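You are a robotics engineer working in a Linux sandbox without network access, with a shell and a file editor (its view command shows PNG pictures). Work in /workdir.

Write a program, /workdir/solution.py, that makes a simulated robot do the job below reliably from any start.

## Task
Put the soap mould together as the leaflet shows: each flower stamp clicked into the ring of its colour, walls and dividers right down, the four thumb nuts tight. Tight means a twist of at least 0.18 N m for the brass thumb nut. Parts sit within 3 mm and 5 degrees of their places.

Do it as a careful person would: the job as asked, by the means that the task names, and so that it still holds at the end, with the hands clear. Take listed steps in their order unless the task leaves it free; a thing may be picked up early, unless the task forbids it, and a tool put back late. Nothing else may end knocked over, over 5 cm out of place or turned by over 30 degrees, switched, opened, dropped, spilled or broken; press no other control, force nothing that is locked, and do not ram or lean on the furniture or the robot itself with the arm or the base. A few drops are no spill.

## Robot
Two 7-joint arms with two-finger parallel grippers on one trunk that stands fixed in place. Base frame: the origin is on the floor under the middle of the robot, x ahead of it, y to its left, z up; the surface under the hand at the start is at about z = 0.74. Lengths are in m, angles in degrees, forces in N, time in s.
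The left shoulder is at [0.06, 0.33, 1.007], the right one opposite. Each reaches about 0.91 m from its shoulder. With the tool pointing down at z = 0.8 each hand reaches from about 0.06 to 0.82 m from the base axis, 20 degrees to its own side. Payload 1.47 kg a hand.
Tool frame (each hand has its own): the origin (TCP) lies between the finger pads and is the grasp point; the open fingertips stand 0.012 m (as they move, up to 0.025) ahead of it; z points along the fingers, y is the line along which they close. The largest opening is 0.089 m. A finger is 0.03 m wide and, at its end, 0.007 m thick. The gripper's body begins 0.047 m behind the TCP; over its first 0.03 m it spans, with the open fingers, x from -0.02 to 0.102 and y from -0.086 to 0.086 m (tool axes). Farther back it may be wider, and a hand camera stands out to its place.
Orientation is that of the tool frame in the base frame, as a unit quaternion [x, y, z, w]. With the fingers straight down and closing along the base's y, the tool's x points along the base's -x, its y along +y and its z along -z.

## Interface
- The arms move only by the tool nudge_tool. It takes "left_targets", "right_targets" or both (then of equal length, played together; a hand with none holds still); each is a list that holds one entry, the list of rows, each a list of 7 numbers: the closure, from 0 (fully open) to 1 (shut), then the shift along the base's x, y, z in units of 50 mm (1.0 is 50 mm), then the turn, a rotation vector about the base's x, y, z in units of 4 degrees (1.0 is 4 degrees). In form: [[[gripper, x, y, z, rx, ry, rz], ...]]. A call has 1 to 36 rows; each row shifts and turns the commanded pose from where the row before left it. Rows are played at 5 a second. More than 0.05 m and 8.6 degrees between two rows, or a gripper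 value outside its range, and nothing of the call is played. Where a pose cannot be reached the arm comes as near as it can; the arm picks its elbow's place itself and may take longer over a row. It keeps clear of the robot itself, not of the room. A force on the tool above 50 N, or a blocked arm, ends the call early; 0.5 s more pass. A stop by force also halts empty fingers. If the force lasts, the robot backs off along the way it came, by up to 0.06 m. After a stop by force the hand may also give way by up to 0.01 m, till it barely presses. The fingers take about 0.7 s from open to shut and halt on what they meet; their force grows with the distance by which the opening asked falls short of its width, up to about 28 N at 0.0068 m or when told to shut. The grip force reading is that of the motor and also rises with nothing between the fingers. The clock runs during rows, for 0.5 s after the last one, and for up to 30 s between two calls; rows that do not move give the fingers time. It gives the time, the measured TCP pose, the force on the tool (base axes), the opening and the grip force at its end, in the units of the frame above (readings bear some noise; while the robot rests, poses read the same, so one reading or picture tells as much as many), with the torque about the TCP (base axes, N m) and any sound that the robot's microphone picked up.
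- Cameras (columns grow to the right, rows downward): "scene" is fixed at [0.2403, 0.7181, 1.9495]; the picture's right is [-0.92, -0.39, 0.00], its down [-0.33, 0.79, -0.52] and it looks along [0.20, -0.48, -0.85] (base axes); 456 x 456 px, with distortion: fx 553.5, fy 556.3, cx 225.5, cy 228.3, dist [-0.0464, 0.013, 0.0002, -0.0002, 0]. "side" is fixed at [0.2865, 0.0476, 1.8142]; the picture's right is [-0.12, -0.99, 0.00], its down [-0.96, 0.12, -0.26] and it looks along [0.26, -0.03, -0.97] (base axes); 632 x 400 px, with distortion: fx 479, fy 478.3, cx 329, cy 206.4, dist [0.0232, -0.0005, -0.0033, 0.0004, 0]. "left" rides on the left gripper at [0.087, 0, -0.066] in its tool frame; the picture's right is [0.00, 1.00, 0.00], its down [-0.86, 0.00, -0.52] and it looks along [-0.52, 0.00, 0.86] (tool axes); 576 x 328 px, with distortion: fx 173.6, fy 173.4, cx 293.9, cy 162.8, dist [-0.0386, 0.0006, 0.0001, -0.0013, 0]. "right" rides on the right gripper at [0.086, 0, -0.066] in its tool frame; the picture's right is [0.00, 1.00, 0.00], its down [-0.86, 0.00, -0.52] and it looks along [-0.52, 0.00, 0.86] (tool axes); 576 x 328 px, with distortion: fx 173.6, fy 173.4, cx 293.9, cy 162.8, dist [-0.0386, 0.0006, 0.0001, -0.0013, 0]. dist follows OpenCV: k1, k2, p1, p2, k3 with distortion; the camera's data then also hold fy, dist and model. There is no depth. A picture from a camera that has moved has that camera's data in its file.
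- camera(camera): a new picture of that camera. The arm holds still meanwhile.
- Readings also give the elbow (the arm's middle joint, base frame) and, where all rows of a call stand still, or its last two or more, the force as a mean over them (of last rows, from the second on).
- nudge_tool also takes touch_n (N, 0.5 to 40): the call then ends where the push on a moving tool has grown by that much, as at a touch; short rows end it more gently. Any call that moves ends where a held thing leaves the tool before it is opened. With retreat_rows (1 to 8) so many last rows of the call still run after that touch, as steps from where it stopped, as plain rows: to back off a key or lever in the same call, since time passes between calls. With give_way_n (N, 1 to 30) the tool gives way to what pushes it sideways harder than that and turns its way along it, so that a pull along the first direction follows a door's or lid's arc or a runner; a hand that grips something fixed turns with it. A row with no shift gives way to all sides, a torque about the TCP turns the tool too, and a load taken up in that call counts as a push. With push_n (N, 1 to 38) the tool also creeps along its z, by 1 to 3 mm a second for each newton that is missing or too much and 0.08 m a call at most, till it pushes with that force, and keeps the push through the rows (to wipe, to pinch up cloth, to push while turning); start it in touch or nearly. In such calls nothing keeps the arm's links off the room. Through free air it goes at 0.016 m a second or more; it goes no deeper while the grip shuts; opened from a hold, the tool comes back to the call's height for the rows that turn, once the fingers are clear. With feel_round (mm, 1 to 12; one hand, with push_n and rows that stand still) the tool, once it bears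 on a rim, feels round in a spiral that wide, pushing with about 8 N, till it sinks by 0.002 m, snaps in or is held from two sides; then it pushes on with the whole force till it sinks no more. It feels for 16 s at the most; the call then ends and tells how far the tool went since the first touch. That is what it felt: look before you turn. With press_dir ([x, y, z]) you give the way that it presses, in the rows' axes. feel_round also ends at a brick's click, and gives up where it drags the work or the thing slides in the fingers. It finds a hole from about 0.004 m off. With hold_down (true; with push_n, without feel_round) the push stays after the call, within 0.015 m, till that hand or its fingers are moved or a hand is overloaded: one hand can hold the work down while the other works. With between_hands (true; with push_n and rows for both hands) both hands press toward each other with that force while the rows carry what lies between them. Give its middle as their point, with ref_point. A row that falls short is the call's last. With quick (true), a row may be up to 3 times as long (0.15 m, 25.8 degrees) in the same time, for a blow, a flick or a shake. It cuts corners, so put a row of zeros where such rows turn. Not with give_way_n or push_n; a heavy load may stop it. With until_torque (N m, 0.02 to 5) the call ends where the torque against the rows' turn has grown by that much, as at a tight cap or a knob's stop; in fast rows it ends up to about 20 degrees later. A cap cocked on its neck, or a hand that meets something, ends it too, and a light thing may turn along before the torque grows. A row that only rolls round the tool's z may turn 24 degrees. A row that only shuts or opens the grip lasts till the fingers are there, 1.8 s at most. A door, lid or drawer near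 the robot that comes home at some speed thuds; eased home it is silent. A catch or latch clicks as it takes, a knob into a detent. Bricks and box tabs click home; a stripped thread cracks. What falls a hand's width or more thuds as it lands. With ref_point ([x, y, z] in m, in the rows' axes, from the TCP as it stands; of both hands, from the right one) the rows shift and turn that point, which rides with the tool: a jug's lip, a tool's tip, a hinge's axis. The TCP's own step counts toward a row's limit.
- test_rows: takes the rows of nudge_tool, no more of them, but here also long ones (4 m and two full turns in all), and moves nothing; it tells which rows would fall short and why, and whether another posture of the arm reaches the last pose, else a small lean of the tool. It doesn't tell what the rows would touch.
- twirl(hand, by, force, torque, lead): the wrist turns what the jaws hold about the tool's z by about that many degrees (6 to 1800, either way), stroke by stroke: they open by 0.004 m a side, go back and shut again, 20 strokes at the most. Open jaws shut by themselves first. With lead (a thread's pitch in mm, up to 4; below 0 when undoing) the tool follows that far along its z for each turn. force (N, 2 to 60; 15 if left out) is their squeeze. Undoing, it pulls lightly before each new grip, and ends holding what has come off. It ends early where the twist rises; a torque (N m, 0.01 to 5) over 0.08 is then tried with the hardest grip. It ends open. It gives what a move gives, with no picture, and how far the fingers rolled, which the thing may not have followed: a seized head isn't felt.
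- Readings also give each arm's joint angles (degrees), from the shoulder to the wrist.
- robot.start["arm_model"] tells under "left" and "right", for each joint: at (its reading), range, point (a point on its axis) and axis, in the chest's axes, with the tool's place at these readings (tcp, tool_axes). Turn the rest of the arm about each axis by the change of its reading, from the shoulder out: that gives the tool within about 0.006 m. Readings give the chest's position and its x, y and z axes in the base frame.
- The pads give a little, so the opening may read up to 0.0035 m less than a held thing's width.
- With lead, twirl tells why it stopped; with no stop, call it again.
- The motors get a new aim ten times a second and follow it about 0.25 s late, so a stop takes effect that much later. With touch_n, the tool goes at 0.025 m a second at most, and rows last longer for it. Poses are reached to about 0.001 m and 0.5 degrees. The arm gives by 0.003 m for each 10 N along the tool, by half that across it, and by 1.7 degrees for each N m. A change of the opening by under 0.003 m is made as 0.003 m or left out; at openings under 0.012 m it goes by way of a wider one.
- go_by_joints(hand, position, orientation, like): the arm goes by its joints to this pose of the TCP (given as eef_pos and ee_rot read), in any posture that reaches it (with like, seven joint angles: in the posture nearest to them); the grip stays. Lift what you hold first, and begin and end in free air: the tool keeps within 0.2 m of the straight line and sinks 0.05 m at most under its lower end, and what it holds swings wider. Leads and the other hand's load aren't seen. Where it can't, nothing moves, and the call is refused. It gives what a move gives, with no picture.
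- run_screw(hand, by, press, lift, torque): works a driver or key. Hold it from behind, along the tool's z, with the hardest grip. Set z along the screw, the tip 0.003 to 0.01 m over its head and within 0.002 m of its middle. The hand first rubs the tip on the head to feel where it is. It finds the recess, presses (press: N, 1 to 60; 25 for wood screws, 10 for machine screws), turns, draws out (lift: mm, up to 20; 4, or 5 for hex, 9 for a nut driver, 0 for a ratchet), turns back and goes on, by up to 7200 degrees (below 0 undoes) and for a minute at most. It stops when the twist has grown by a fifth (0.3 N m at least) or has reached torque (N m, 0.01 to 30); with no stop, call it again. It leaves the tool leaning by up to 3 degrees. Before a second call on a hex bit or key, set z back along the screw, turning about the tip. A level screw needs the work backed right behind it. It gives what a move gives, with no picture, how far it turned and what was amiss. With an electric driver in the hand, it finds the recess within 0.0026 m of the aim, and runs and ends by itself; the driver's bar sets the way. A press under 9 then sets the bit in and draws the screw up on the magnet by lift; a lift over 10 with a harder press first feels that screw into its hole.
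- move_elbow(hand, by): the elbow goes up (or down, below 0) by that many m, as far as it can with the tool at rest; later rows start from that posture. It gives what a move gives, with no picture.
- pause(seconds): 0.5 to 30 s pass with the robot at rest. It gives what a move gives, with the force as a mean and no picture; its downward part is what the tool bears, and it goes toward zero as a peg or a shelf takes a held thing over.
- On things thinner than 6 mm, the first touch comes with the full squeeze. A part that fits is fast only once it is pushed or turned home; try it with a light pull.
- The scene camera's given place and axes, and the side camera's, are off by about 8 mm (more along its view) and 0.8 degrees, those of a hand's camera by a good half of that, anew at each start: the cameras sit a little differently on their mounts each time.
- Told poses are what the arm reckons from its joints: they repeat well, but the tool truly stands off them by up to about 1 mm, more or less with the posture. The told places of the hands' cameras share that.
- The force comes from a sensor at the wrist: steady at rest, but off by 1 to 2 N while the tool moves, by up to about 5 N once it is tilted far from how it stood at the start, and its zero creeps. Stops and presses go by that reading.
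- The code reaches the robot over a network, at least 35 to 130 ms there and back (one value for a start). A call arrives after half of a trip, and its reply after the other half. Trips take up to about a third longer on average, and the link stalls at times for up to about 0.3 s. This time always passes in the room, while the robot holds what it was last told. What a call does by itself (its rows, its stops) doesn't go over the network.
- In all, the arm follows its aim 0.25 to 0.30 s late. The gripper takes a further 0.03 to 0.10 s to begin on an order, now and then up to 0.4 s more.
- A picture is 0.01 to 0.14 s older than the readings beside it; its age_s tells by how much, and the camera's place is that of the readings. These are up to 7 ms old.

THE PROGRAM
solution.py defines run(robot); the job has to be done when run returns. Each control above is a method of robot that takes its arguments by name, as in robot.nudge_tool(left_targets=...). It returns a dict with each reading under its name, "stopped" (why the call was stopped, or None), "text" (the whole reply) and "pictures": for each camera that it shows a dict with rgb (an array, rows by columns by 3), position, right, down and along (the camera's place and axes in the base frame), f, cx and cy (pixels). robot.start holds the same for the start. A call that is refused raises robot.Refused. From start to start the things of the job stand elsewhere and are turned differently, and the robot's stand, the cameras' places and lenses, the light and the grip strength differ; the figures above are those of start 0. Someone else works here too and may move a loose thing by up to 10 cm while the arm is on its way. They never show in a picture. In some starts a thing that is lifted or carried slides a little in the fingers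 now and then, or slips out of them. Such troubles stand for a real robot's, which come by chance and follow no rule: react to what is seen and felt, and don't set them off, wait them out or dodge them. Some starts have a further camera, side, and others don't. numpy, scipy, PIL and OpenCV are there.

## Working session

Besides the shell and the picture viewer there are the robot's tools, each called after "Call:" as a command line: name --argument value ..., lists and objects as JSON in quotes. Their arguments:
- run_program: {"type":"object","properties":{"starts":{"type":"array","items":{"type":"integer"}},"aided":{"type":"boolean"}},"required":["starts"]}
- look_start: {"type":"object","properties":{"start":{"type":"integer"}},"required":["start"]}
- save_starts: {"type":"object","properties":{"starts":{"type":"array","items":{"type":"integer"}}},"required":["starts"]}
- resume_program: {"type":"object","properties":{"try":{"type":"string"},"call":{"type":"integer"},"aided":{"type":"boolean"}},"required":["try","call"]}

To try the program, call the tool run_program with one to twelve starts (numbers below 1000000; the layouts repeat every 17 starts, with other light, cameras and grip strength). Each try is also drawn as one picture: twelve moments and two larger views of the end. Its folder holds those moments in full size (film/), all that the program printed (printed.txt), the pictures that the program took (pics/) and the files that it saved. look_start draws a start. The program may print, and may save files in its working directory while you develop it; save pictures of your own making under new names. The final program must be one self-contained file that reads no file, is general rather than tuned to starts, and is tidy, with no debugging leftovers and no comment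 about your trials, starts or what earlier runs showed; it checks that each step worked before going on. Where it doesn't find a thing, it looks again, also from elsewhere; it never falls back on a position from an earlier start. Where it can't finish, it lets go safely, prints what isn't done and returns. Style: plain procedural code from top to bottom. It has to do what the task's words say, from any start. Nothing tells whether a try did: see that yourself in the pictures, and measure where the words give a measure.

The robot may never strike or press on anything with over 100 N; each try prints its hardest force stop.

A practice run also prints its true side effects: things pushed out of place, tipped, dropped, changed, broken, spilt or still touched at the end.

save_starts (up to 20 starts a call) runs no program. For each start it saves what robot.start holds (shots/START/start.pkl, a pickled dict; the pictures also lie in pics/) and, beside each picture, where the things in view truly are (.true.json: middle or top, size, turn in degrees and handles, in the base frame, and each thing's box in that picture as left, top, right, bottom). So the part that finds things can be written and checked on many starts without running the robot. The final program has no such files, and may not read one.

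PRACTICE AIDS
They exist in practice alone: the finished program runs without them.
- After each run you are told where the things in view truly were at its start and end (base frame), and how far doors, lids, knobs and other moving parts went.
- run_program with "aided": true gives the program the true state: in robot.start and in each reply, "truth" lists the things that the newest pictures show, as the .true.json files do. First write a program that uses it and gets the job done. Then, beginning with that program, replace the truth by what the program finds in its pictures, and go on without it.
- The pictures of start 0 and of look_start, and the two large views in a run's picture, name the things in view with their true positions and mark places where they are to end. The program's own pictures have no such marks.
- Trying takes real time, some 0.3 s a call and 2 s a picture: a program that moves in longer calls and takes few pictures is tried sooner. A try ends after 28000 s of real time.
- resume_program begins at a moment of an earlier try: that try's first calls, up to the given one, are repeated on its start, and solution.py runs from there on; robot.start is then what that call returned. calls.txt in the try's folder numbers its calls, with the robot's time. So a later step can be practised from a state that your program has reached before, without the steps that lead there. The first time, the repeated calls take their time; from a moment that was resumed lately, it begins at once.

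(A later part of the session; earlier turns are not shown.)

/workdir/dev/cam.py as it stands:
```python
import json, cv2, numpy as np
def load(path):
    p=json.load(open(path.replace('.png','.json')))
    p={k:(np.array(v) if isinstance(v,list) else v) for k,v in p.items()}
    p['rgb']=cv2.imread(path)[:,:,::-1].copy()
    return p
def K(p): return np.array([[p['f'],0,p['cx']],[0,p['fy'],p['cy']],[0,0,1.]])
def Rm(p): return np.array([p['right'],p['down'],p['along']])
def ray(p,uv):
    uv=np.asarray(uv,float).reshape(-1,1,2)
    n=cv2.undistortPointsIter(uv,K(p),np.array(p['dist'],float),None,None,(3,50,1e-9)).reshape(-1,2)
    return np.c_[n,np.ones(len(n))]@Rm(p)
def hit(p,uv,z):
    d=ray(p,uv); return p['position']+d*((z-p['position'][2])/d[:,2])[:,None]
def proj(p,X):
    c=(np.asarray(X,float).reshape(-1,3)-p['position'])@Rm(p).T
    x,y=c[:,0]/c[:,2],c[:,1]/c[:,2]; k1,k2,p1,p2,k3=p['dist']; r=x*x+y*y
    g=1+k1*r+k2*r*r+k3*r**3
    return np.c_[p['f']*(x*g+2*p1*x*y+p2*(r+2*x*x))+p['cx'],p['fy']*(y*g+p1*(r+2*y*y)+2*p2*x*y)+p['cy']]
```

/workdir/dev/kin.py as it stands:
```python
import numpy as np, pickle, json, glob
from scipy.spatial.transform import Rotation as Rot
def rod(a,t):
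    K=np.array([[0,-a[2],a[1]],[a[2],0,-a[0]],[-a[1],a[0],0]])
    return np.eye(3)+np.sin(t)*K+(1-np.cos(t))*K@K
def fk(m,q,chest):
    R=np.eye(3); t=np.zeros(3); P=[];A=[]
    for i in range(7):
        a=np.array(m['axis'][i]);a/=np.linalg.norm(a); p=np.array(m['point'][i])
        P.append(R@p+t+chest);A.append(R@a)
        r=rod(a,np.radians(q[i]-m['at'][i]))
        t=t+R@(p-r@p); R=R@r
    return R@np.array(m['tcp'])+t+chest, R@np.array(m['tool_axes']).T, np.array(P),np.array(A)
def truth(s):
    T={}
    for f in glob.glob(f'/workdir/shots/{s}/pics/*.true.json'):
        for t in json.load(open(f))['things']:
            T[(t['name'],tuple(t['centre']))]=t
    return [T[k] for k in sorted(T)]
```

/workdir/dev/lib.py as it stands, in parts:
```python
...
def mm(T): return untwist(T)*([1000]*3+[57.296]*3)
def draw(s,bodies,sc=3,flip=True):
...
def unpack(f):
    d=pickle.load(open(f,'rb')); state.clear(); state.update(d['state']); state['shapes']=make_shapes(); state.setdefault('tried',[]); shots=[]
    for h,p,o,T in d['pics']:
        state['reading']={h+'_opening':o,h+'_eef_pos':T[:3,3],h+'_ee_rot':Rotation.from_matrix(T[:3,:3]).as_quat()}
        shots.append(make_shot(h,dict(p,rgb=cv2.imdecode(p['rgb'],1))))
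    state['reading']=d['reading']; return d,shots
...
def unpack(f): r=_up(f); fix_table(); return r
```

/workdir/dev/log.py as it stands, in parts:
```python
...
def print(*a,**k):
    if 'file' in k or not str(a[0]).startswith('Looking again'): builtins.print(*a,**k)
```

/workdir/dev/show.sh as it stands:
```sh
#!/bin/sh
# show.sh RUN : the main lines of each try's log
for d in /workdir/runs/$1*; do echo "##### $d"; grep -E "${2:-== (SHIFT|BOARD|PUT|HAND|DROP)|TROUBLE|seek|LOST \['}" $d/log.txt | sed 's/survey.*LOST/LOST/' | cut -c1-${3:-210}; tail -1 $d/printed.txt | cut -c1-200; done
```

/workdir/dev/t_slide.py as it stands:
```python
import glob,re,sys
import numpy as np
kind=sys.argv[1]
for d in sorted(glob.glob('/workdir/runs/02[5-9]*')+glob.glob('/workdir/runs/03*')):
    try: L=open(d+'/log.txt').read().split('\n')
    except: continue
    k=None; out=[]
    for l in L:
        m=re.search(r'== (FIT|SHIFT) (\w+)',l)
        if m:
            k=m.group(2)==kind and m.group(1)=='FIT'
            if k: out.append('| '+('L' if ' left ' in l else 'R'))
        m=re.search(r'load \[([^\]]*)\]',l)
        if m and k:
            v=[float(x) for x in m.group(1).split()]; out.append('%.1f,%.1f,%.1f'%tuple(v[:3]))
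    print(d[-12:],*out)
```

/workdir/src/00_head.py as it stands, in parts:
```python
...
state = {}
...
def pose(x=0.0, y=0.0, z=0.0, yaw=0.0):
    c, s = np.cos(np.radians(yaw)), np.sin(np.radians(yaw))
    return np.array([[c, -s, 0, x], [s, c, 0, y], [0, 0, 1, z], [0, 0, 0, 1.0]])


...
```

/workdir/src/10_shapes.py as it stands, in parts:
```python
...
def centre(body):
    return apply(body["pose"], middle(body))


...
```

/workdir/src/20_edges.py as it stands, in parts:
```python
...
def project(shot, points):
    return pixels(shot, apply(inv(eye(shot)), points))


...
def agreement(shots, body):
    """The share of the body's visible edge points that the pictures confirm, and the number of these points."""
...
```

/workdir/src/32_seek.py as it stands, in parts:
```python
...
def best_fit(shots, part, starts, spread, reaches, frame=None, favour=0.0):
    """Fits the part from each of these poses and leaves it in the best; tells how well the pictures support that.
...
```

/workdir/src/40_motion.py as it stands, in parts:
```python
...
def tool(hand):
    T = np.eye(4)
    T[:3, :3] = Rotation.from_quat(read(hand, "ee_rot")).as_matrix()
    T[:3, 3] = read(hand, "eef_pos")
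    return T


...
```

Call:
run_program --starts '[204,205,206,207,208,209,210,211,216,217,218,220]'

```text
start 204: the program ran to its end; ended at 2088 s after 908 calls; force stops 0; side effects: none; picture: runs/030_start204/film.png
truly, at the start (base frame, m): soap mould board middle [0.649, 0.034, 0.783], turned -1.0 degrees; long side wall middle [0.445, 0.236, 0.762], turned -87.0 degrees; blue end wall middle [0.702, -0.185, 0.762], turned 5.0 degrees; wooden clamp bar middle [0.755, -0.262, 0.746], turned -82.0 degrees; long side wall middle [0.553, 0.318, 0.762], turned -78.0 degrees; blue end wall middle [0.73, -0.14, 0.762], turned 9.0 degrees; wooden clamp bar middle [0.705, -0.359, 0.746], turned -83.0 degrees; long divider with two notches middle [0.662, 0.31, 0.77], turned -81.0 degrees; cross divider with one notch middle [0.72, 0.319, 0.77], turned -81.0 degrees; cross divider with one notch middle [0.777, 0.328, 0.77], turned -81.0 degrees; orange flower stamp middle [0.461, -0.087, 0.747], turned 115.0 degrees; orange flower stamp middle [0.615, -0.238, 0.747], turned -93.0 degrees; purple flower stamp middle [0.458, -0.215, 0.747], turned -57.0 degrees; purple flower stamp middle [0.604, -0.141, 0.747], turned -11.0 degrees; green flower stamp middle [0.451, -0.303, 0.747], turned -80.0 degrees; green flower stamp middle [0.537, -0.216, 0.747], turned -100.0 degrees
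truly, at the end (base frame, m): soap mould board middle [0.557, 0.014, 0.783], turned 0.0 degrees; long side wall middle [0.557, -0.074, 0.782], turned 0.0 degrees; blue end wall middle [0.47, 0.014, 0.782], turned -90.0 degrees; wooden clamp bar middle [0.66, 0.014, 0.811], turned 0.0 degrees; long side wall middle [0.558, 0.102, 0.782], turned 180.0 degrees; blue end wall middle [0.644, 0.014, 0.782], turned 90.0 degrees; wooden clamp bar middle [0.454, 0.014, 0.811], turned 180.0 degrees; long divider with two notches middle [0.557, 0.013, 0.782], turned 0.0 degrees; cross divider with one notch middle [0.53, 0.013, 0.783], turned -90.0 degrees; cross divider with one notch middle [0.585, 0.013, 0.783], turned -90.0 degrees; orange flower stamp middle [0.502, 0.054, 0.767], turned 160.0 degrees; orange flower stamp middle [0.502, -0.026, 0.767], turned -17.0 degrees; purple flower stamp middle [0.557, -0.026, 0.767], turned -57.0 degrees; purple flower stamp middle [0.557, 0.054, 0.767], turned -131.0 degrees; green flower stamp middle [0.612, -0.026, 0.767], turned -79.0 degrees; green flower stamp middle [0.612, 0.054, 0.767], turned -101.0 degrees
The mould is assembled.

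start 205: the program ran to its end; ended at 1997 s after 860 calls; force stops 0; side effects: none; picture: runs/030_start205/film.png
truly, at the start (base frame, m): soap mould board middle [0.588, 0.071, 0.783], turned -83.0 degrees; long side wall middle [0.349, 0.343, 0.762], turned -99.0 degrees; blue end wall middle [0.586, -0.117, 0.762], turned 16.0 degrees; wooden clamp bar middle [0.638, -0.323, 0.746], turned -81.0 degrees; long side wall middle [0.435, 0.364, 0.762], turned -73.0 degrees; blue end wall middle [0.588, -0.228, 0.762], turned 26.0 degrees; wooden clamp bar middle [0.716, -0.429, 0.746], turned 95.0 degrees; long divider with two notches middle [0.571, 0.346, 0.77], turned -107.0 degrees; cross divider with one notch middle [0.626, 0.329, 0.77], turned -107.0 degrees; cross divider with one notch middle [0.682, 0.312, 0.77], turned -107.0 degrees; orange flower stamp middle [0.377, -0.105, 0.747], turned -85.0 degrees; orange flower stamp middle [0.463, -0.266, 0.747], turned -76.0 degrees; purple flower stamp middle [0.375, -0.194, 0.747], turned -100.0 degrees; purple flower stamp middle [0.459, -0.112, 0.747], turned -39.0 degrees; green flower stamp middle [0.377, -0.351, 0.747], turned 103.0 degrees; green flower stamp middle [0.444, -0.178, 0.747], turned -117.0 degrees
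truly, at the end (base frame, m): soap mould board middle [0.588, 0.071, 0.783], turned -83.0 degrees; long side wall middle [0.501, 0.059, 0.782], turned -83.0 degrees; blue end wall middle [0.576, 0.157, 0.782], turned -173.0 degrees; wooden clamp bar middle [0.601, -0.031, 0.811], turned -83.0 degrees; long side wall middle [0.675, 0.082, 0.782], turned 97.0 degrees; blue end wall middle [0.6, -0.015, 0.782], turned 8.0 degrees; wooden clamp bar middle [0.574, 0.174, 0.811], turned 97.0 degrees; long divider with two notches middle [0.588, 0.071, 0.782], turned -82.0 degrees; cross divider with one notch middle [0.584, 0.098, 0.783], turned 7.0 degrees; cross divider with one notch middle [0.592, 0.043, 0.783], turned -173.0 degrees; orange flower stamp middle [0.62, 0.131, 0.767], turned -97.0 degrees; orange flower stamp middle [0.541, 0.121, 0.767], turned -115.0 degrees; purple flower stamp middle [0.548, 0.066, 0.767], turned -93.0 degrees; purple flower stamp middle [0.627, 0.076, 0.767], turned -47.0 degrees; green flower stamp middle [0.555, 0.012, 0.767], turned 66.0 degrees; green flower stamp middle [0.634, 0.022, 0.767], turned -110.0 degrees
The mould is assembled.

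start 206: the program ran to its end; ended at 1859 s after 800 calls; force stops 0; side effects: none; picture: runs/030_start206/film.png
truly, at the start (base frame, m): soap mould board middle [0.608, 0.022, 0.783], turned -97.0 degrees; long side wall middle [0.357, 0.264, 0.762], turned -90.0 degrees; blue end wall middle [0.586, -0.149, 0.762], turned 6.0 degrees; wooden clamp bar middle [0.513, -0.396, 0.746], turned -65.0 degrees; long side wall middle [0.407, 0.27, 0.762], turned -92.0 degrees; blue end wall middle [0.603, -0.271, 0.762], turned 158.0 degrees; wooden clamp bar middle [0.601, -0.551, 0.746], turned -118.0 degrees; long divider with two notches middle [0.568, 0.303, 0.77], turned -114.0 degrees; cross divider with one notch middle [0.621, 0.279, 0.77], turned -114.0 degrees; cross divider with one notch middle [0.674, 0.255, 0.77], turned -114.0 degrees; orange flower stamp middle [0.297, -0.128, 0.747], turned 150.0 degrees; orange flower stamp middle [0.35, -0.363, 0.747], turned -66.0 degrees; purple flower stamp middle [0.394, -0.138, 0.747], turned -67.0 degrees; purple flower stamp middle [0.482, -0.28, 0.747], turned -82.0 degrees; green flower stamp middle [0.288, -0.312, 0.747], turned 56.0 degrees; green flower stamp middle [0.391, -0.209, 0.747], turned -106.0 degrees
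truly, at the end (base frame, m): soap mould board middle [0.569, 0.023, 0.783], turned -96.0 degrees; long side wall middle [0.482, 0.032, 0.782], turned -96.0 degrees; blue end wall middle [0.56, -0.064, 0.782], turned -6.0 degrees; wooden clamp bar middle [0.58, 0.125, 0.811], turned 84.0 degrees; long side wall middle [0.656, 0.013, 0.782], turned 84.0 degrees; blue end wall middle [0.58, 0.109, 0.782], turned 174.0 degrees; wooden clamp bar middle [0.558, -0.08, 0.811], turned -96.0 degrees; long divider with two notches middle [0.57, 0.022, 0.782], turned -96.0 degrees; cross divider with one notch middle [0.573, 0.05, 0.783], turned -6.0 degrees; cross divider with one notch middle [0.567, -0.005, 0.783], turned -6.0 degrees; orange flower stamp middle [0.615, 0.073, 0.767], turned 144.0 degrees; orange flower stamp middle [0.535, 0.082, 0.767], turned -77.0 degrees; purple flower stamp middle [0.609, 0.018, 0.767], turned -74.0 degrees; purple flower stamp middle [0.529, 0.027, 0.767], turned -88.0 degrees; green flower stamp middle [0.523, -0.028, 0.767], turned 51.0 degrees; green flower stamp middle [0.603, -0.036, 0.767], turned -101.0 degrees
The mould is assembled.

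start 207: the program ran to its end; ended at 1835 s after 820 calls; force stops 0; side effects: none; picture: runs/030_start207/film.png
truly, at the start (base frame, m): soap mould board middle [0.692, -0.034, 0.783], turned 81.0 degrees; long side wall middle [0.497, 0.208, 0.762], turned -101.0 degrees; blue end wall middle [0.701, -0.24, 0.762], turned 162.0 degrees; wooden clamp bar middle [0.581, -0.555, 0.746], turned -104.0 degrees; long side wall middle [0.583, 0.265, 0.762], turned -104.0 degrees; blue end wall middle [0.655, -0.359, 0.762], turned 45.0 degrees; wooden clamp bar middle [0.671, -0.464, 0.746], turned -94.0 degrees; long divider with two notches middle [0.677, 0.215, 0.77], turned -75.0 degrees; cross divider with one notch middle [0.733, 0.23, 0.77], turned -75.0 degrees; cross divider with one notch middle [0.79, 0.244, 0.77], turned -75.0 degrees; orange flower stamp middle [0.494, -0.15, 0.747], turned -119.0 degrees; orange flower stamp middle [0.557, -0.346, 0.747], turned -112.0 degrees; purple flower stamp middle [0.461, -0.323, 0.747], turned 163.0 degrees; purple flower stamp middle [0.578, -0.212, 0.747], turned -53.0 degrees; green flower stamp middle [0.462, -0.385, 0.747], turned -97.0 degrees; green flower stamp middle [0.507, -0.215, 0.747], turned 3.0 degrees
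truly, at the end (base frame, m): soap mould board middle [0.573, -0.005, 0.783], turned 80.0 degrees; long side wall middle [0.487, 0.01, 0.782], turned -100.0 degrees; blue end wall middle [0.589, 0.081, 0.782], turned 170.0 degrees; wooden clamp bar middle [0.556, -0.106, 0.811], turned -100.0 degrees; long side wall middle [0.66, -0.02, 0.782], turned 80.0 degrees; blue end wall middle [0.559, -0.09, 0.782], turned -10.0 degrees; wooden clamp bar middle [0.591, 0.096, 0.811], turned 81.0 degrees; long divider with two notches middle [0.574, -0.005, 0.782], turned -100.0 degrees; cross divider with one notch middle [0.57, -0.033, 0.783], turned -10.0 degrees; cross divider with one notch middle [0.579, 0.022, 0.783], turned 170.0 degrees; orange flower stamp middle [0.524, -0.053, 0.767], turned -114.0 degrees; orange flower stamp middle [0.603, -0.066, 0.767], turned -107.0 degrees; purple flower stamp middle [0.534, 0.002, 0.767], turned 169.0 degrees; purple flower stamp middle [0.613, -0.012, 0.767], turned -2.0 degrees; green flower stamp middle [0.543, 0.056, 0.767], turned -88.0 degrees; green flower stamp middle [0.622, 0.042, 0.767], turned -21.0 degrees
The mould is assembled.

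start 208: the program ran to its end; ended at 1683 s after 704 calls; force stops 0; side effects: none; picture: runs/030_start208/film.png
truly, at the start (base frame, m): soap mould board middle [0.541, 0.115, 0.783], turned -82.0 degrees; long side wall middle [0.317, 0.367, 0.762], turned -84.0 degrees; blue end wall middle [0.582, -0.064, 0.762], turned 6.0 degrees; wooden clamp bar middle [0.565, -0.195, 0.746], turned -94.0 degrees; long side wall middle [0.386, 0.415, 0.762], turned 101.0 degrees; blue end wall middle [0.539, -0.124, 0.762], turned 0.0 degrees; wooden clamp bar middle [0.595, -0.306, 0.746], turned 79.0 degrees; long divider with two notches middle [0.5, 0.415, 0.77], turned -82.0 degrees; cross divider with one notch middle [0.558, 0.423, 0.77], turned -82.0 degrees; cross divider with one notch middle [0.615, 0.431, 0.77], turned -82.0 degrees; orange flower stamp middle [0.356, -0.068, 0.747], turned 82.0 degrees; orange flower stamp middle [0.409, -0.186, 0.747], turned -90.0 degrees; purple flower stamp middle [0.33, -0.138, 0.747], turned -87.0 degrees; purple flower stamp middle [0.366, 0.01, 0.747], turned 162.0 degrees; green flower stamp middle [0.411, -0.243, 0.747], turned -21.0 degrees; green flower stamp middle [0.396, -0.121, 0.747], turned -96.0 degrees
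truly, at the end (base frame, m): soap mould board middle [0.521, 0.097, 0.783], turned -82.0 degrees; long side wall middle [0.434, 0.084, 0.782], turned -82.0 degrees; blue end wall middle [0.535, 0.011, 0.782], turned 8.0 degrees; wooden clamp bar middle [0.536, -0.005, 0.811], turned -82.0 degrees; long side wall middle [0.608, 0.109, 0.782], turned 98.0 degrees; blue end wall middle [0.509, 0.183, 0.782], turned -172.0 degrees; wooden clamp bar middle [0.507, 0.198, 0.811], turned 98.0 degrees; long divider with two notches middle [0.522, 0.097, 0.782], turned -81.0 degrees; cross divider with one notch middle [0.517, 0.124, 0.783], turned 8.0 degrees; cross divider with one notch middle [0.526, 0.07, 0.783], turned 8.0 degrees; orange flower stamp middle [0.553, 0.157, 0.767], turned 75.0 degrees; orange flower stamp middle [0.474, 0.145, 0.767], turned -97.0 degrees; purple flower stamp middle [0.481, 0.091, 0.767], turned -93.0 degrees; purple flower stamp middle [0.561, 0.102, 0.767], turned 155.0 degrees; green flower stamp middle [0.489, 0.037, 0.767], turned -28.0 degrees; green flower stamp middle [0.568, 0.048, 0.767], turned -118.0 degrees
The mould is assembled.

start 209: the program ran to its end; ended at 2205 s after 1010 calls; force stops 0; side effects: none; picture: runs/030_start209/film.png
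truly, at the start (base frame, m): soap mould board middle [0.695, 0.2, 0.783], turned -91.0 degrees; long side wall middle [0.429, 0.435, 0.762], turned -81.0 degrees; blue end wall middle [0.72, 0.009, 0.762], turned -7.0 degrees; wooden clamp bar middle [0.855, -0.117, 0.746], turned -89.0 degrees; long side wall middle [0.482, 0.526, 0.762], turned -88.0 degrees; blue end wall middle [0.705, -0.042, 0.762], turned 6.0 degrees; wooden clamp bar middle [0.668, -0.321, 0.746], turned -84.0 degrees; long divider with two notches middle [0.605, 0.436, 0.77], turned -63.0 degrees; cross divider with one notch middle [0.657, 0.463, 0.77], turned -63.0 degrees; cross divider with one notch middle [0.708, 0.489, 0.77], turned -63.0 degrees; orange flower stamp middle [0.469, 0.013, 0.747], turned -73.0 degrees; orange flower stamp middle [0.667, -0.127, 0.747], turned -114.0 degrees; purple flower stamp middle [0.493, -0.059, 0.747], turned -112.0 degrees; purple flower stamp middle [0.521, 0.07, 0.747], turned -157.0 degrees; green flower stamp middle [0.475, -0.216, 0.747], turned -30.0 degrees; green flower stamp middle [0.593, -0.016, 0.747], turned -83.0 degrees
truly, at the end (base frame, m): soap mould board middle [0.581, 0.055, 0.783], turned -90.0 degrees; long side wall middle [0.493, 0.056, 0.782], turned -90.0 degrees; blue end wall middle [0.581, 0.142, 0.782], turned 180.0 degrees; wooden clamp bar middle [0.581, 0.158, 0.811], turned 90.0 degrees; long side wall middle [0.668, 0.055, 0.782], turned 90.0 degrees; blue end wall middle [0.58, -0.032, 0.782], turned 0.0 degrees; wooden clamp bar middle [0.58, -0.048, 0.811], turned -90.0 degrees; long divider with two notches middle [0.581, 0.056, 0.782], turned -90.0 degrees; cross divider with one notch middle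 [0.581, 0.028, 0.783], turned 0.0 degrees; cross divider with one notch middle [0.581, 0.083, 0.783], turned 0.0 degrees; orange flower stamp middle [0.621, 0.11, 0.767], turned -73.0 degrees; orange flower stamp middle [0.541, 0.11, 0.767], turned -84.0 degrees; purple flower stamp middle [0.541, 0.055, 0.767], turned -113.0 degrees; purple flower stamp middle [0.621, 0.055, 0.767], turned 172.0 degrees; green flower stamp middle [0.54, 0.0, 0.767], turned -33.0 degrees; green flower stamp middle [0.62, 0.0, 0.767], turned -90.0 degrees
The mould is assembled.

start 210: the program ran to its end; ended at 2148 s after 975 calls; force stops 0; side effects: none; picture: runs/030_start210/film.png
truly, at the start (base frame, m): soap mould board middle [0.704, 0.015, 0.783], turned -88.0 degrees; long side wall middle [0.45, 0.308, 0.762], turned -71.0 degrees; blue end wall middle [0.723, -0.168, 0.762], turned 9.0 degrees; wooden clamp bar middle [0.784, -0.283, 0.746], turned 99.0 degrees; long side wall middle [0.53, 0.317, 0.762], turned -84.0 degrees; blue end wall middle [0.699, -0.216, 0.762], turned 3.0 degrees; wooden clamp bar middle [0.81, -0.38, 0.746], turned -95.0 degrees; long divider with two notches middle [0.631, 0.281, 0.77], turned -100.0 degrees; cross divider with one notch middle [0.688, 0.27, 0.77], turned -100.0 degrees; cross divider with one notch middle [0.745, 0.26, 0.77], turned -100.0 degrees; orange flower stamp middle [0.498, -0.057, 0.747], turned -120.0 degrees; orange flower stamp middle [0.599, -0.363, 0.747], turned 31.0 degrees; purple flower stamp middle [0.499, -0.208, 0.747], turned -73.0 degrees; purple flower stamp middle [0.561, -0.185, 0.747], turned -49.0 degrees; green flower stamp middle [0.522, -0.377, 0.747],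 turned -94.0 degrees; green flower stamp middle [0.557, -0.285, 0.747], turned -75.0 degrees
truly, at the end (base frame, m): soap mould board middle [0.594, 0.024, 0.783], turned -88.0 degrees; long side wall middle [0.506, 0.021, 0.782], turned -88.0 degrees; blue end wall middle [0.591, 0.111, 0.782], turned -178.0 degrees; wooden clamp bar middle [0.596, -0.079, 0.811], turned -88.0 degrees; long side wall middle [0.682, 0.027, 0.782], turned 92.0 degrees; blue end wall middle [0.597, -0.063, 0.782], turned 2.0 degrees; wooden clamp bar middle [0.59, 0.126, 0.811], turned 92.0 degrees; long divider with two notches middle [0.594, 0.024, 0.782], turned -88.0 degrees; cross divider with one notch middle [0.593, 0.051, 0.783], turned 2.0 degrees; cross divider with one notch middle [0.595, -0.004, 0.783], turned -178.0 degrees; orange flower stamp middle [0.632, 0.08, 0.767], turned -74.0 degrees; orange flower stamp middle [0.552, 0.078, 0.767], turned 33.0 degrees; purple flower stamp middle [0.554, 0.023, 0.767], turned -85.0 degrees; purple flower stamp middle [0.634, 0.025, 0.767], turned -47.0 degrees; green flower stamp middle [0.555, -0.032, 0.767], turned -92.0 degrees; green flower stamp middle [0.635, -0.03, 0.767], turned -74.0 degrees
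The mould is assembled.

start 211: the program ran to its end; ended at 1928 s after 888 calls; force stops 0; side effects: none; picture: runs/030_start211/film.png
truly, at the start (base frame, m): soap mould board middle [0.709, 0.049, 0.783], turned -94.0 degrees; long side wall middle [0.495, 0.4, 0.762], turned -98.0 degrees; blue end wall middle [0.73, -0.133, 0.762], turned 7.0 degrees; wooden clamp bar middle [0.699, -0.272, 0.746], turned -78.0 degrees; long side wall middle [0.556, 0.31, 0.762], turned -87.0 degrees; blue end wall middle [0.807, -0.2, 0.762], turned 6.0 degrees; wooden clamp bar middle [0.715, -0.424, 0.746], turned -74.0 degrees; long divider with two notches middle [0.661, 0.297, 0.77], turned -83.0 degrees; cross divider with one notch middle [0.719, 0.304, 0.77], turned -83.0 degrees; cross divider with one notch middle [0.776, 0.31, 0.77], turned -83.0 degrees; orange flower stamp middle [0.515, -0.033, 0.747], turned -120.0 degrees; orange flower stamp middle [0.525, -0.345, 0.747], turned 53.0 degrees; purple flower stamp middle [0.516, -0.099, 0.747], turned -83.0 degrees; purple flower stamp middle [0.597, -0.131, 0.747], turned -132.0 degrees; green flower stamp middle [0.484, -0.215, 0.747], turned -113.0 degrees; green flower stamp middle [0.557, -0.201, 0.747], turned -77.0 degrees
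truly, at the end (base frame, m): soap mould board middle [0.559, 0.039, 0.783], turned -94.0 degrees; long side wall middle [0.471, 0.045, 0.782], turned -94.0 degrees; blue end wall middle [0.554, -0.048, 0.782], turned -4.0 degrees; wooden clamp bar middle [0.565, 0.143, 0.811], turned 86.0 degrees; long side wall middle [0.647, 0.034, 0.782], turned 86.0 degrees; blue end wall middle [0.565, 0.126, 0.782], turned 177.0 degrees; wooden clamp bar middle [0.552, -0.064, 0.811], turned -94.0 degrees; long divider with two notches middle [0.559, 0.039, 0.782], turned -94.0 degrees; cross divider with one notch middle [0.557, 0.012, 0.783], turned -3.0 degrees; cross divider with one notch middle [0.561, 0.067, 0.783], turned 177.0 degrees; orange flower stamp middle [0.602, 0.092, 0.767], turned -124.0 degrees; orange flower stamp middle [0.523, 0.097, 0.767], turned 50.0 degrees; purple flower stamp middle [0.599, 0.037, 0.767], turned -87.0 degrees; purple flower stamp middle [0.519, 0.042, 0.767], turned -121.0 degrees; green flower stamp middle [0.515, -0.013, 0.767], turned -116.0 degrees; green flower stamp middle [0.595, -0.018, 0.767], turned -36.0 degrees
The mould is assembled.

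start 216: the program ran to its end; ended at 1758 s after 773 calls; force stops 0; side effects: none; picture: runs/030_start216/film.png
truly, at the start (base frame, m): soap mould board middle [0.603, -0.024, 0.783], turned 20.0 degrees; long side wall middle [0.396, 0.293, 0.762], turned 90.0 degrees; blue end wall middle [0.664, -0.211, 0.762], turned 10.0 degrees; wooden clamp bar middle [0.59, -0.341, 0.746], turned -93.0 degrees; long side wall middle [0.338, 0.233, 0.762], turned -93.0 degrees; blue end wall middle [0.586, -0.279, 0.762], turned 9.0 degrees; wooden clamp bar middle [0.587, -0.423, 0.746], turned -89.0 degrees; long divider with two notches middle [0.567, 0.255, 0.77], turned -66.0 degrees; cross divider with one notch middle [0.62, 0.278, 0.77], turned -66.0 degrees; cross divider with one notch middle [0.673, 0.301, 0.77], turned -66.0 degrees; orange flower stamp middle [0.364, -0.163, 0.747], turned -98.0 degrees; orange flower stamp middle [0.426, -0.359, 0.747], turned -84.0 degrees; purple flower stamp middle [0.363, -0.238, 0.747], turned -104.0 degrees; purple flower stamp middle [0.539, -0.218, 0.747], turned -66.0 degrees; green flower stamp middle [0.347, -0.329, 0.747], turned -94.0 degrees; green flower stamp middle [0.441, -0.206, 0.747], turned -25.0 degrees
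truly, at the end (base frame, m): soap mould board middle [0.563, -0.024, 0.783], turned 19.0 degrees; long side wall middle [0.592, -0.107, 0.782], turned 19.0 degrees; blue end wall middle [0.646, 0.004, 0.782], turned 109.0 degrees; wooden clamp bar middle [0.66, 0.009, 0.811], turned 19.0 degrees; long side wall middle [0.535, 0.059, 0.782], turned -161.0 degrees; blue end wall middle [0.482, -0.053, 0.782], turned -71.0 degrees; wooden clamp bar middle [0.466, -0.058, 0.811], turned -161.0 degrees; long divider with two notches middle [0.564, -0.024, 0.782], turned 19.0 degrees; cross divider with one notch middle [0.59, -0.015, 0.783], turned -71.0 degrees; cross divider with one notch middle [0.538, -0.034, 0.783], turned -71.0 degrees; orange flower stamp middle [0.498, -0.004, 0.767], turned -94.0 degrees; orange flower stamp middle [0.524, -0.08, 0.767], turned -81.0 degrees; purple flower stamp middle [0.55, 0.014, 0.767], turned -99.0 degrees; purple flower stamp middle [0.576, -0.062, 0.767], turned -17.0 degrees; green flower stamp middle [0.628, -0.044, 0.767], turned -90.0 degrees; green flower stamp middle [0.602, 0.032, 0.767], turned -20.0 degrees
The mould is assembled.

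start 217: the program ran to its end; ended at 1722 s after 746 calls; force stops 0; side effects: none; picture: runs/030_start217/film.png
truly, at the start (base frame, m): soap mould board middle [0.615, 0.012, 0.783], turned 3.0 degrees; long side wall middle [0.393, 0.302, 0.762], turned -86.0 degrees; blue end wall middle [0.662, -0.178, 0.762], turned -18.0 degrees; wooden clamp bar middle [0.75, -0.506, 0.746], turned -73.0 degrees; long side wall middle [0.49, 0.257, 0.762], turned -71.0 degrees; blue end wall middle [0.671, -0.246, 0.762], turned -3.0 degrees; wooden clamp bar middle [0.764, -0.36, 0.746], turned -78.0 degrees; long divider with two notches middle [0.623, 0.244, 0.77], turned -53.0 degrees; cross divider with one notch middle [0.669, 0.279, 0.77], turned -53.0 degrees; cross divider with one notch middle [0.716, 0.313, 0.77], turned -53.0 degrees; orange flower stamp middle [0.541, -0.277, 0.747], turned 52.0 degrees; orange flower stamp middle [0.614, -0.316, 0.747], turned -21.0 degrees; purple flower stamp middle [0.512, -0.373, 0.747], turned -20.0 degrees; purple flower stamp middle [0.541, -0.178, 0.747], turned 143.0 degrees; green flower stamp middle [0.448, -0.365, 0.747], turned -106.0 degrees; green flower stamp middle [0.432, -0.275, 0.747], turned -89.0 degrees
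truly, at the end (base frame, m): soap mould board middle [0.575, -0.027, 0.783], turned 4.0 degrees; long side wall middle [0.569, 0.061, 0.782], turned -176.0 degrees; blue end wall middle [0.488, -0.032, 0.782], turned -86.0 degrees; wooden clamp bar middle [0.473, -0.033, 0.811], turned -176.0 degrees; long side wall middle [0.581, -0.114, 0.782], turned 4.0 degrees; blue end wall middle [0.662, -0.021, 0.782], turned 94.0 degrees; wooden clamp bar middle [0.677, -0.02, 0.811], turned 4.0 degrees; long divider with two notches middle [0.575, -0.027, 0.782], turned 4.0 degrees; cross divider with one notch middle [0.548, -0.029, 0.783], turned -86.0 degrees; cross divider with one notch middle [0.602, -0.026, 0.783], turned -86.0 degrees; orange flower stamp middle [0.517, 0.01, 0.767], turned 56.0 degrees; orange flower stamp middle [0.522, -0.07, 0.767], turned -32.0 degrees; purple flower stamp middle [0.577, -0.066, 0.767], turned -14.0 degrees; purple flower stamp middle [0.572, 0.013, 0.767], turned 72.0 degrees; green flower stamp middle [0.632, -0.063, 0.767], turned -102.0 degrees; green flower stamp middle [0.627, 0.017, 0.767], turned -85.0 degrees
The mould is assembled.

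start 218: the program ran to its end; ended at 1831 s after 826 calls; force stops 0; side effects: none; picture: runs/030_start218/film.png
truly, at the start (base frame, m): soap mould board middle [0.709, -0.039, 0.783], turned -87.0 degrees; long side wall middle [0.465, 0.2, 0.762], turned -95.0 degrees; blue end wall middle [0.741, -0.267, 0.762], turned -7.0 degrees; wooden clamp bar middle [0.766, -0.404, 0.746], turned -89.0 degrees; long side wall middle [0.537, 0.241, 0.762], turned -96.0 degrees; blue end wall middle [0.743, -0.21, 0.762], turned 5.0 degrees; wooden clamp bar middle [0.749, -0.55, 0.746], turned 108.0 degrees; long divider with two notches middle [0.646, 0.274, 0.77], turned -84.0 degrees; cross divider with one notch middle [0.704, 0.28, 0.77], turned -84.0 degrees; cross divider with one notch middle [0.762, 0.286, 0.77], turned -84.0 degrees; orange flower stamp middle [0.496, -0.125, 0.747], turned -87.0 degrees; orange flower stamp middle [0.616, -0.301, 0.747], turned -82.0 degrees; purple flower stamp middle [0.458, -0.349, 0.747], turned -106.0 degrees; purple flower stamp middle [0.488, -0.247, 0.747], turned -119.0 degrees; green flower stamp middle [0.518, -0.402, 0.747], turned -126.0 degrees; green flower stamp middle [0.579, -0.23, 0.747], turned -98.0 degrees
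truly, at the end (base frame, m): soap mould board middle [0.539, -0.066, 0.783], turned -87.0 degrees; long side wall middle [0.452, -0.072, 0.782], turned -87.0 degrees; blue end wall middle [0.544, -0.153, 0.782], turned 3.0 degrees; wooden clamp bar middle [0.546, -0.169, 0.811], turned -87.0 degrees; long side wall middle [0.627, -0.061, 0.782], turned 93.0 degrees; blue end wall middle [0.534, 0.02, 0.782], turned -177.0 degrees; wooden clamp bar middle [0.533, 0.036, 0.811], turned 93.0 degrees; long divider with two notches middle [0.539, -0.067, 0.782], turned -87.0 degrees; cross divider with one notch middle [0.541, -0.094, 0.783], turned -176.0 degrees; cross divider with one notch middle [0.538, -0.04, 0.783], turned 4.0 degrees; orange flower stamp middle [0.496, -0.014, 0.767], turned -83.0 degrees; orange flower stamp middle [0.576, -0.009, 0.767], turned -78.0 degrees; purple flower stamp middle [0.499, -0.069, 0.767], turned -103.0 degrees; purple flower stamp middle [0.579, -0.064, 0.767], turned -130.0 degrees; green flower stamp middle [0.502, -0.124, 0.767], turned -122.0 degrees; green flower stamp middle [0.582, -0.119, 0.767], turned -130.0 degrees
The mould is assembled.

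start 220: the program ran to its end; ended at 2036 s after 928 calls; force stops 0; side effects: none; picture: runs/030_start220/film.png
truly, at the start (base frame, m): soap mould board middle [0.735, 0.109, 0.783], turned 175.0 degrees; long side wall middle [0.465, 0.439, 0.762], turned -64.0 degrees; blue end wall middle [0.718, -0.076, 0.762], turned 17.0 degrees; wooden clamp bar middle [0.87, -0.23, 0.746], turned 102.0 degrees; long side wall middle [0.553, 0.403, 0.762], turned 94.0 degrees; blue end wall middle [0.786, -0.148, 0.762], turned 9.0 degrees; wooden clamp bar middle [0.796, -0.373, 0.746], turned -113.0 degrees; long divider with two notches middle [0.636, 0.462, 0.77], turned -106.0 degrees; cross divider with one notch middle [0.692, 0.446, 0.77], turned -106.0 degrees; cross divider with one notch middle [0.747, 0.43, 0.77], turned -106.0 degrees; orange flower stamp middle [0.49, -0.078, 0.747], turned -84.0 degrees; orange flower stamp middle [0.666, -0.27, 0.747], turned -126.0 degrees; purple flower stamp middle [0.595, -0.25, 0.747], turned -86.0 degrees; purple flower stamp middle [0.525, -0.017, 0.747], turned -5.0 degrees; green flower stamp middle [0.522, -0.236, 0.747], turned -149.0 degrees; green flower stamp middle [0.64, -0.179, 0.747], turned 129.0 degrees
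truly, at the end (base frame, m): soap mould board middle [0.555, 0.062, 0.783], turned 175.0 degrees; long side wall middle [0.548, -0.025, 0.782], turned -5.0 degrees; blue end wall middle [0.642, 0.055, 0.782], turned 85.0 degrees; wooden clamp bar middle [0.658, 0.053, 0.811], turned -5.0 degrees; long side wall middle [0.563, 0.149, 0.782], turned 175.0 degrees; blue end wall middle [0.469, 0.07, 0.782], turned -95.0 degrees; wooden clamp bar middle [0.453, 0.071, 0.811], turned 175.0 degrees; long divider with two notches middle [0.556, 0.062, 0.782], turned 175.0 degrees; cross divider with one notch middle [0.529, 0.064, 0.782], turned -95.0 degrees; cross divider with one notch middle [0.583, 0.06, 0.782], turned -95.0 degrees; orange flower stamp middle [0.613, 0.097, 0.767], turned -14.0 degrees; orange flower stamp middle [0.607, 0.017, 0.767], turned -131.0 degrees; purple flower stamp middle [0.552, 0.022, 0.767], turned -91.0 degrees; purple flower stamp middle [0.559, 0.102, 0.767], turned -6.0 degrees; green flower stamp middle [0.497, 0.027, 0.767], turned -153.0 degrees; green flower stamp middle [0.504, 0.106, 0.767], turned 124.0 degrees
The mould is assembled.
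```

```bash
cd /workdir; dev/show.sh 030 "== (PUT|HAND|POST)|TROUBLE|seek|LOST \['" 200; for d in runs/030*; do echo -n "$(grep -c snap $d/log.txt)/$(grep -c 'torque asked' $d/log.txt) "; done; echo; python3 dev/t_slide.py nut | grep 030_; for d in runs/030*; do awk '/== FIT/{k=($5=="nut")} k&&/bear 3/{print}' $d/log.txt | sed -E 's/.*floor([0-9.]+) end \(([-0-9. ]+) y.*side([0-9.]+).*/\1 \2 \3/' | awk '{printf "%.1f(%s) ", $4-($1+5), $5}'; echo; done
```

```text
##### /workdir/runs/030_start204
#476 t743 TROUBLE the right (stopped in row 6 (right hand): the held thing left the tool ['advance', 'fit_part', 'insert', 'travel', 'move']
#504 t815    seek True end wall blu @[ 704 -183  762] [6 0 0] 0.96/1049 cpu3
#774 t1527 TROUBLE the right (stopped in row 10 (right hand): the held thing left the tool ['advance', 'fit_part', 'insert', 'travel', 'move']
#802 t1595    seek True nut yel @[ 608 -201  748] [57  0  0] 0.92/252 cpu5
#838 t1814 TROUBLE the nut has slid too far in the fingers ['advance', 'fit_part', 'insert', 'line_up', 'measure_load']
#839 t1816 == PUT BACK left
The mould is assembled.
##### /workdir/runs/030_start205
#82 t164 TROUBLE the stamp is not where it was ['assemble', 'do_next', 'advance', 'fit_part', 'take']
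#111 t229    seek True stamp ora @[ 463 -113  746] [85  0  0] 0.99/198 cpu5
#385 t608 TROUBLE the right (stopped in row 9 (right hand): the held thing left the tool ['advance', 'fit_part', 'insert', 'travel', 'move']
#414 t675    seek True end wall blu @[ 589 -228  763] [25  0  0] 0.97/928 cpu4
#425 t705 TROUBLE the left (stopped in row 6 (left hand): the held thing left the tool ['advance', 'fit_part', 'insert', 'travel', 'move']
#430 t720 == POSTURE right -96.5
#454 t776    seek True end wall blu @[ 585 -122  762] [15  0  0] 0.98/1099 cpu4
#619 t1008 TROUBLE the left (stopped in row 5 (left hand): the held thing left the tool ['advance', 'fit_part', 'insert', 'travel', 'move']
#646 t1074    seek True cross divider yel @[680 312 770] [73  0 -4] 0.96/513 cpu5
The mould is assembled.
##### /workdir/runs/030_start206
#103 t209 TROUBLE the stamp is not where it was ['assemble', 'do_next', 'advance', 'fit_part', 'take']
#132 t271    seek True stamp gre @[ 410 -160  746] [-176    0    0] 0.96/193 cpu4
#715 t1380 TROUBLE the right (stopped in row 11 (right hand): the held thing left the tool ['advance', 'fit_part', 'insert', 'travel', 'move']
#743 t1443    seek True nut yel @[ 350 -366  748] [-154    0    0] 0.91/260 cpu3
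The mould is assembled.
##### /workdir/runs/030_start207
The mould is assembled.
##### /workdir/runs/030_start208
The mould is assembled.
##### /workdir/runs/030_start209
#228 t418 TROUBLE the board did not follow the hands ['assemble', 'do_next', 'bring_board', 'shift_board']
#333 t587 TROUBLE the right (stopped in row 22 (right hand): the held thing left the tool ['advance', 'fit_part', 'insert', 'travel', 'move']
#362 t653    seek True stamp gre @[580 -35 765] [-4  0  0] 0.97/227 cpu4
#710 t1136 TROUBLE the cross divider is not where it was ['assemble', 'do_next', 'advance', 'fit_part', 'take']
#713 t1147 == POSTURE right -128.5
#736 t1202    seek True cross divider yel @[652 461 771] [-63   0   4] 0.88/584 cpu5
The mould is assembled.
##### /workdir/runs/030_start210
#91 t194 TROUBLE the nut is not where it was ['assemble', 'do_next', 'bring_board', 'shift_part', 'take']
#117 t258    seek True nut yel @[573 -17 748] [-102    0    0] 0.92/256 cpu5
#660 t1019 TROUBLE the left (stopped in row 15 (left hand): the held thing left the tool ['advance', 'fit_part', 'insert', 'travel', 'move']
#688 t1082    seek True cross divider yel @[579 258 746] [71 -1 82] 0.95/646 cpu6
#696 t1109 == HAND OVER
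#867 t1518 TROUBLE the left (stopped in row 13 (left hand): the held thing left the tool ['advance', 'fit_part', 'insert', 'travel', 'move']
#895 t1580    seek True nut yel @[531 231 748] [-12   0   0] 0.92/266 cpu5
The mould is assembled.
##### /workdir/runs/030_start211
The mould is assembled.
##### /workdir/runs/030_start216
#646 t1074 TROUBLE the nut is not where it was ['assemble', 'do_next', 'advance', 'fit_part', 'take']
#674 t1135    seek True nut yel @[ 350 -169  748] [-174    0    0] 0.93/258 cpu5
The mould is assembled.
##### /workdir/runs/030_start217
#169 t287 TROUBLE the stamp is not where it was ['assemble', 'do_next', 'advance', 'fit_part', 'take']
#195 t345    seek True stamp pur @[ 483 -301  746] [-122    0    0] 0.79/194 cpu4
The mould is assembled.
##### /workdir/runs/030_start218
#149 t313 TROUBLE the stamp is not where it was ['assemble', 'do_next', 'advance', 'fit_part', 'take']
#175 t372    seek True stamp gre @[ 601 -248  746] [4 0 0] 0.94/197 cpu4
The mould is assembled.
##### /workdir/runs/030_start220
#408 t647 TROUBLE the left (stopped in row 5 (left hand): the held thing left the tool ['advance', 'fit_part', 'insert', 'travel', 'move']
#435 t710    seek True side wall whi @[462 435 763] [-66   0   0] 0.95/1135 cpu25
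The mould is assembled.
6/4 6/4 6/4 6/4 6/4 6/4 6/4 6/4 6/4 6/4 6/4 6/4 
030_start204 | R 0.4,0.1,0.7 | R 0.3,0.4,0.0 | R | R 0.2,0.3,0.7 | L 5.6,0.7,-3.8 | L 0.4,0.6,-0.6
030_start205 | L 0.1,-0.1,-0.6 | L 0.7,0.2,-0.8 | R 0.5,0.5,-1.0 | R 0.1,0.2,-0.9
030_start206 | R 0.4,-0.4,-1.6 | L -0.0,-0.4,-0.9 | R | R 0.0,-0.1,-0.8 | R 0.1,-0.6,-0.7
030_start207 | R -0.4,0.5,-0.4 | R 0.0,0.5,-0.3 | R 0.4,0.6,-0.5 | L 0.1,0.5,-0.7
030_start208 | L -0.1,0.5,-1.3 | L 0.4,0.8,-0.5 | R 0.1,0.3,-0.4 | R 0.2,0.1,-1.2
030_start209 | R -0.1,0.2,-0.6 | L 0.5,0.3,0.2 0.8,0.4,0.1 | L 0.2,0.6,-0.0 | R 0.9,0.3,0.6
030_start210 | R 0.3,0.2,0.3 | L | L 0.2,0.6,0.7 | R 0.2,0.2,-1.0 | R -0.0,0.3,-0.1
030_start211 | L 0.2,0.5,-1.1 | L -0.0,0.4,-0.5 | R 0.2,-0.2,-0.2 | R -0.0,0.1,0.2
030_start216 | L 0.1,0.3,0.1 | L | R -0.1,-0.1,-0.8 | L 0.8,0.2,0.2 | R 0.4,0.1,0.5
030_start217 | R 0.3,0.3,-1.5 | R 0.5,0.1,0.7 | R 0.1,-0.1,0.2 | L 0.0,0.4,0.1
030_start218 | L 0.0,0.1,0.6 | L 0.3,0.2,0.3 | R -0.2,-0.3,0.6 | R -0.0,-0.3,-0.4
030_start220 | L 0.4,0.6,0.2 | L 0.6,0.8,-0.7 | R -0.0,0.1,-0.2 | R 0.6,0.2,0.8
-0.9(2.0) -0.2(4.5) -1.7(1.3) -1.7(1.8) 
-0.7(1.9) -1.3(1.7) -0.6(4.2) -1.4(0.7) 
-0.9(1.0) -1.3(1.6) -1.7(2.3) -1.2(2.0) 
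-1.2(1.4) -1.0(1.6) -1.7(1.8) -0.5(1.5) 
-0.6(3.1) -1.2(1.7) -0.6(2.0) -1.4(2.4) 
-0.8(1.9) 0.6(1.8) -0.8(1.4) -2.0(2.0) 
-1.7(3.0) -0.8(1.8) -0.6(1.0) -0.9(2.1) 
-1.1(1.1) -1.2(1.8) -2.2(2.1) -2.1(3.5) 
-1.4(1.8) 0.2(2.5) -1.6(2.1) -1.3(4.6) 
-0.8(2.8) -1.4(1.2) 0.0(2.8) -1.7(1.5) 
-2.2(1.6) -0.9(2.5) -1.0(3.2) -1.8(2.0) 
-0.6(1.2) -1.5(2.0) -1.8(2.7) -1.4(3.1) 
```

View /workdir/runs/030_start209/film.png

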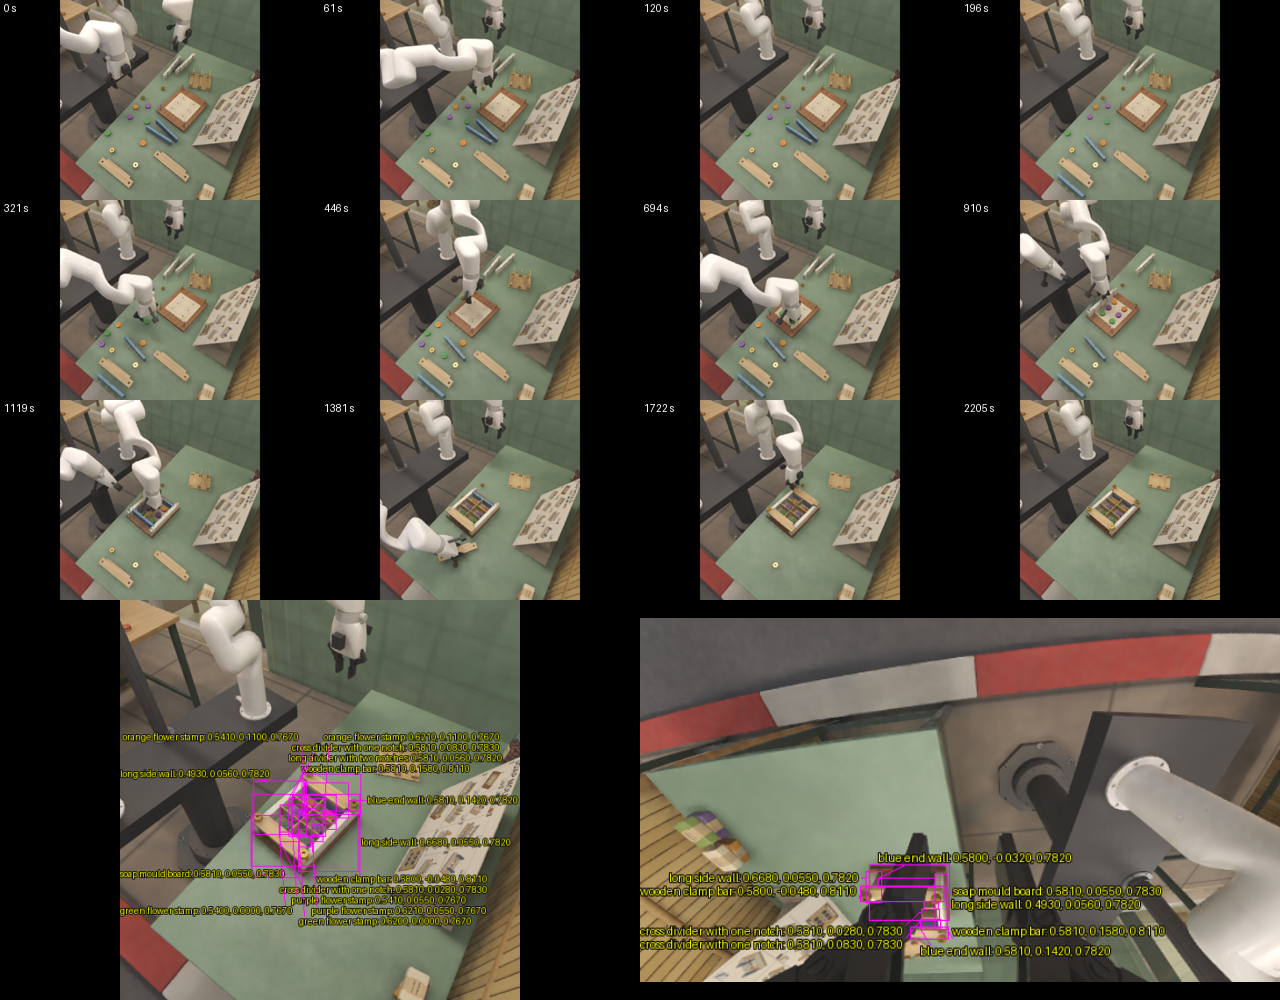

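```bash
cd /workdir/dev; grep -n -B7 -A12 "slid too far" ../runs/030_start204/log.txt | cut -c1-200; ls ../runs/030_start204/*.pkl | grep -E "load|trouble"; cat > t.py <<'E'
from lib import *
d,sh=unpack('/workdir/runs/030_start204/load838.pkl'); h='left'; p=state['load'][h]; ims=[]
for x in (0,.006):
    print(best_fit(sh,p,[tool(h)@pose(x)@p['way']['held']],(0.5,2,2,.3,.3,.01),(6,3,2,2),tool(h)),agreement(sh,p),mm(inv(tool(h))@p['pose']@inv(p['way']['held'])))
    im=draw(sh[0],[p],8,False); u,v=np.int32(project(sh[0],[centre(p)])[0]*8); ims.append(im[v-250:v+250,u-300:u+300][::-1,::-1])
cv2.imwrite('v.png',np.hstack(ims))
E
python3 t.py
```

```text
214-#829 t1793    mould [-0.2  0.8 -0.  -0. ] 0.82 | nut [ 0.7 -0.3  0.2  0.   0.   0. ] 0.80/50
215-#829 t1793 == FIT nut yel @[500 180 748] [0 0 0] -> (666.1 99.7 817.3 y-0.4) left c0.0 g(0.0 0.0 29.0 y-90.0) tilt0 o49
216-#833 t1804    measure nut [-1.6 -0.2  0.2  0. ] 0.83/48
217-#835 t1807    measure nut [0.1 0.2 0.2 0. ] 0.80/95
218-#838 t1814    mould [-1.3  0.6  0.1 -0. ] 0.81
219-#838 t1814    load [ 5.6  0.7 -3.8 -0.1  0.  -0. ] 0.94/34
220-#838 t1814    mould [-0.  0.  0. -0.] 0.81 | nut [ 0.  -0.1 -0.1  0.  -0.1 -0. ] 0.94/34
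221:#838 t1814 TROUBLE the nut has slid too far in the fingers ['advance', 'fit_part', 'insert', 'line_up', 'measure_load']
222-#839 t1816 == PUT BACK left
223-#849 t1831    bear 4 floor755.7 end (497.6 175.6 769.5 y-90.3) side1.5 n9 778.6:0 777.5:0 776.1:-0 774.6:-0 773.1:0 771.4:-0 770.0:-0 769.7:4 769.5:1
224-#863 t1864    mould [-0.  -0.1 -0.6  0.1] 0.80
225-#876 t1891 == ROUND [498. 181.]
226-#876 t1891 == FIT nut yel @[498 176 748] [0 0 0] -> (664.3 99.7 816.8 y-15.3) left c1.6 g(0.0 0.0 29.0 y-120.0) tilt0 o49
227-#880 t1902    measure nut [ 0.7 -0.2  0.1  0. ] 0.80/50
228-#882 t1905    measure nut [0.3 0.1 0.5 0. ] 0.82/95
229-#885 t1913    mould [ 0.9  0.4  1.  -0.1] 0.77
230-#885 t1913    load [ 0.4  0.6 -0.6  0.1 -0.1  0. ] 0.83/35
231-#885 t1913    mould [ 0.  0.  0. -0.] 0.76 | nut [ 0.1  0.2  0.2 -0.   0.1  0. ] 0.83/35
232-#898 t1927    bear 3 floor850.0 end (664.4 99.9 853.3 y-135.6) side1.8 n9 859.5:0 858.3:0 857.0:0 855.5:0 854.4:0 853.3:0 853.3:1 853.3:4 853.3:2
233-#899 t1989    ! twirl (664.8 100.4 851.9 y-16.0) o39.8 fingers rolled: 1140.0 / strokes: 7
../runs/030_start204/load838.pkl
../runs/030_start204/trouble476.pkl
../runs/030_start204/trouble774.pkl
../runs/030_start204/trouble838.pkl
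0.3372093023255814 (np.float64(0.8055555555555556), 36) [ 0.45  0.74  0.24  0.04 -0.08  0.  ]
0.38095238095238093 (np.float64(0.9411764705882353), 34) [ 5.56  0.73 -3.85 -0.07  0.02 -0.  ]
```

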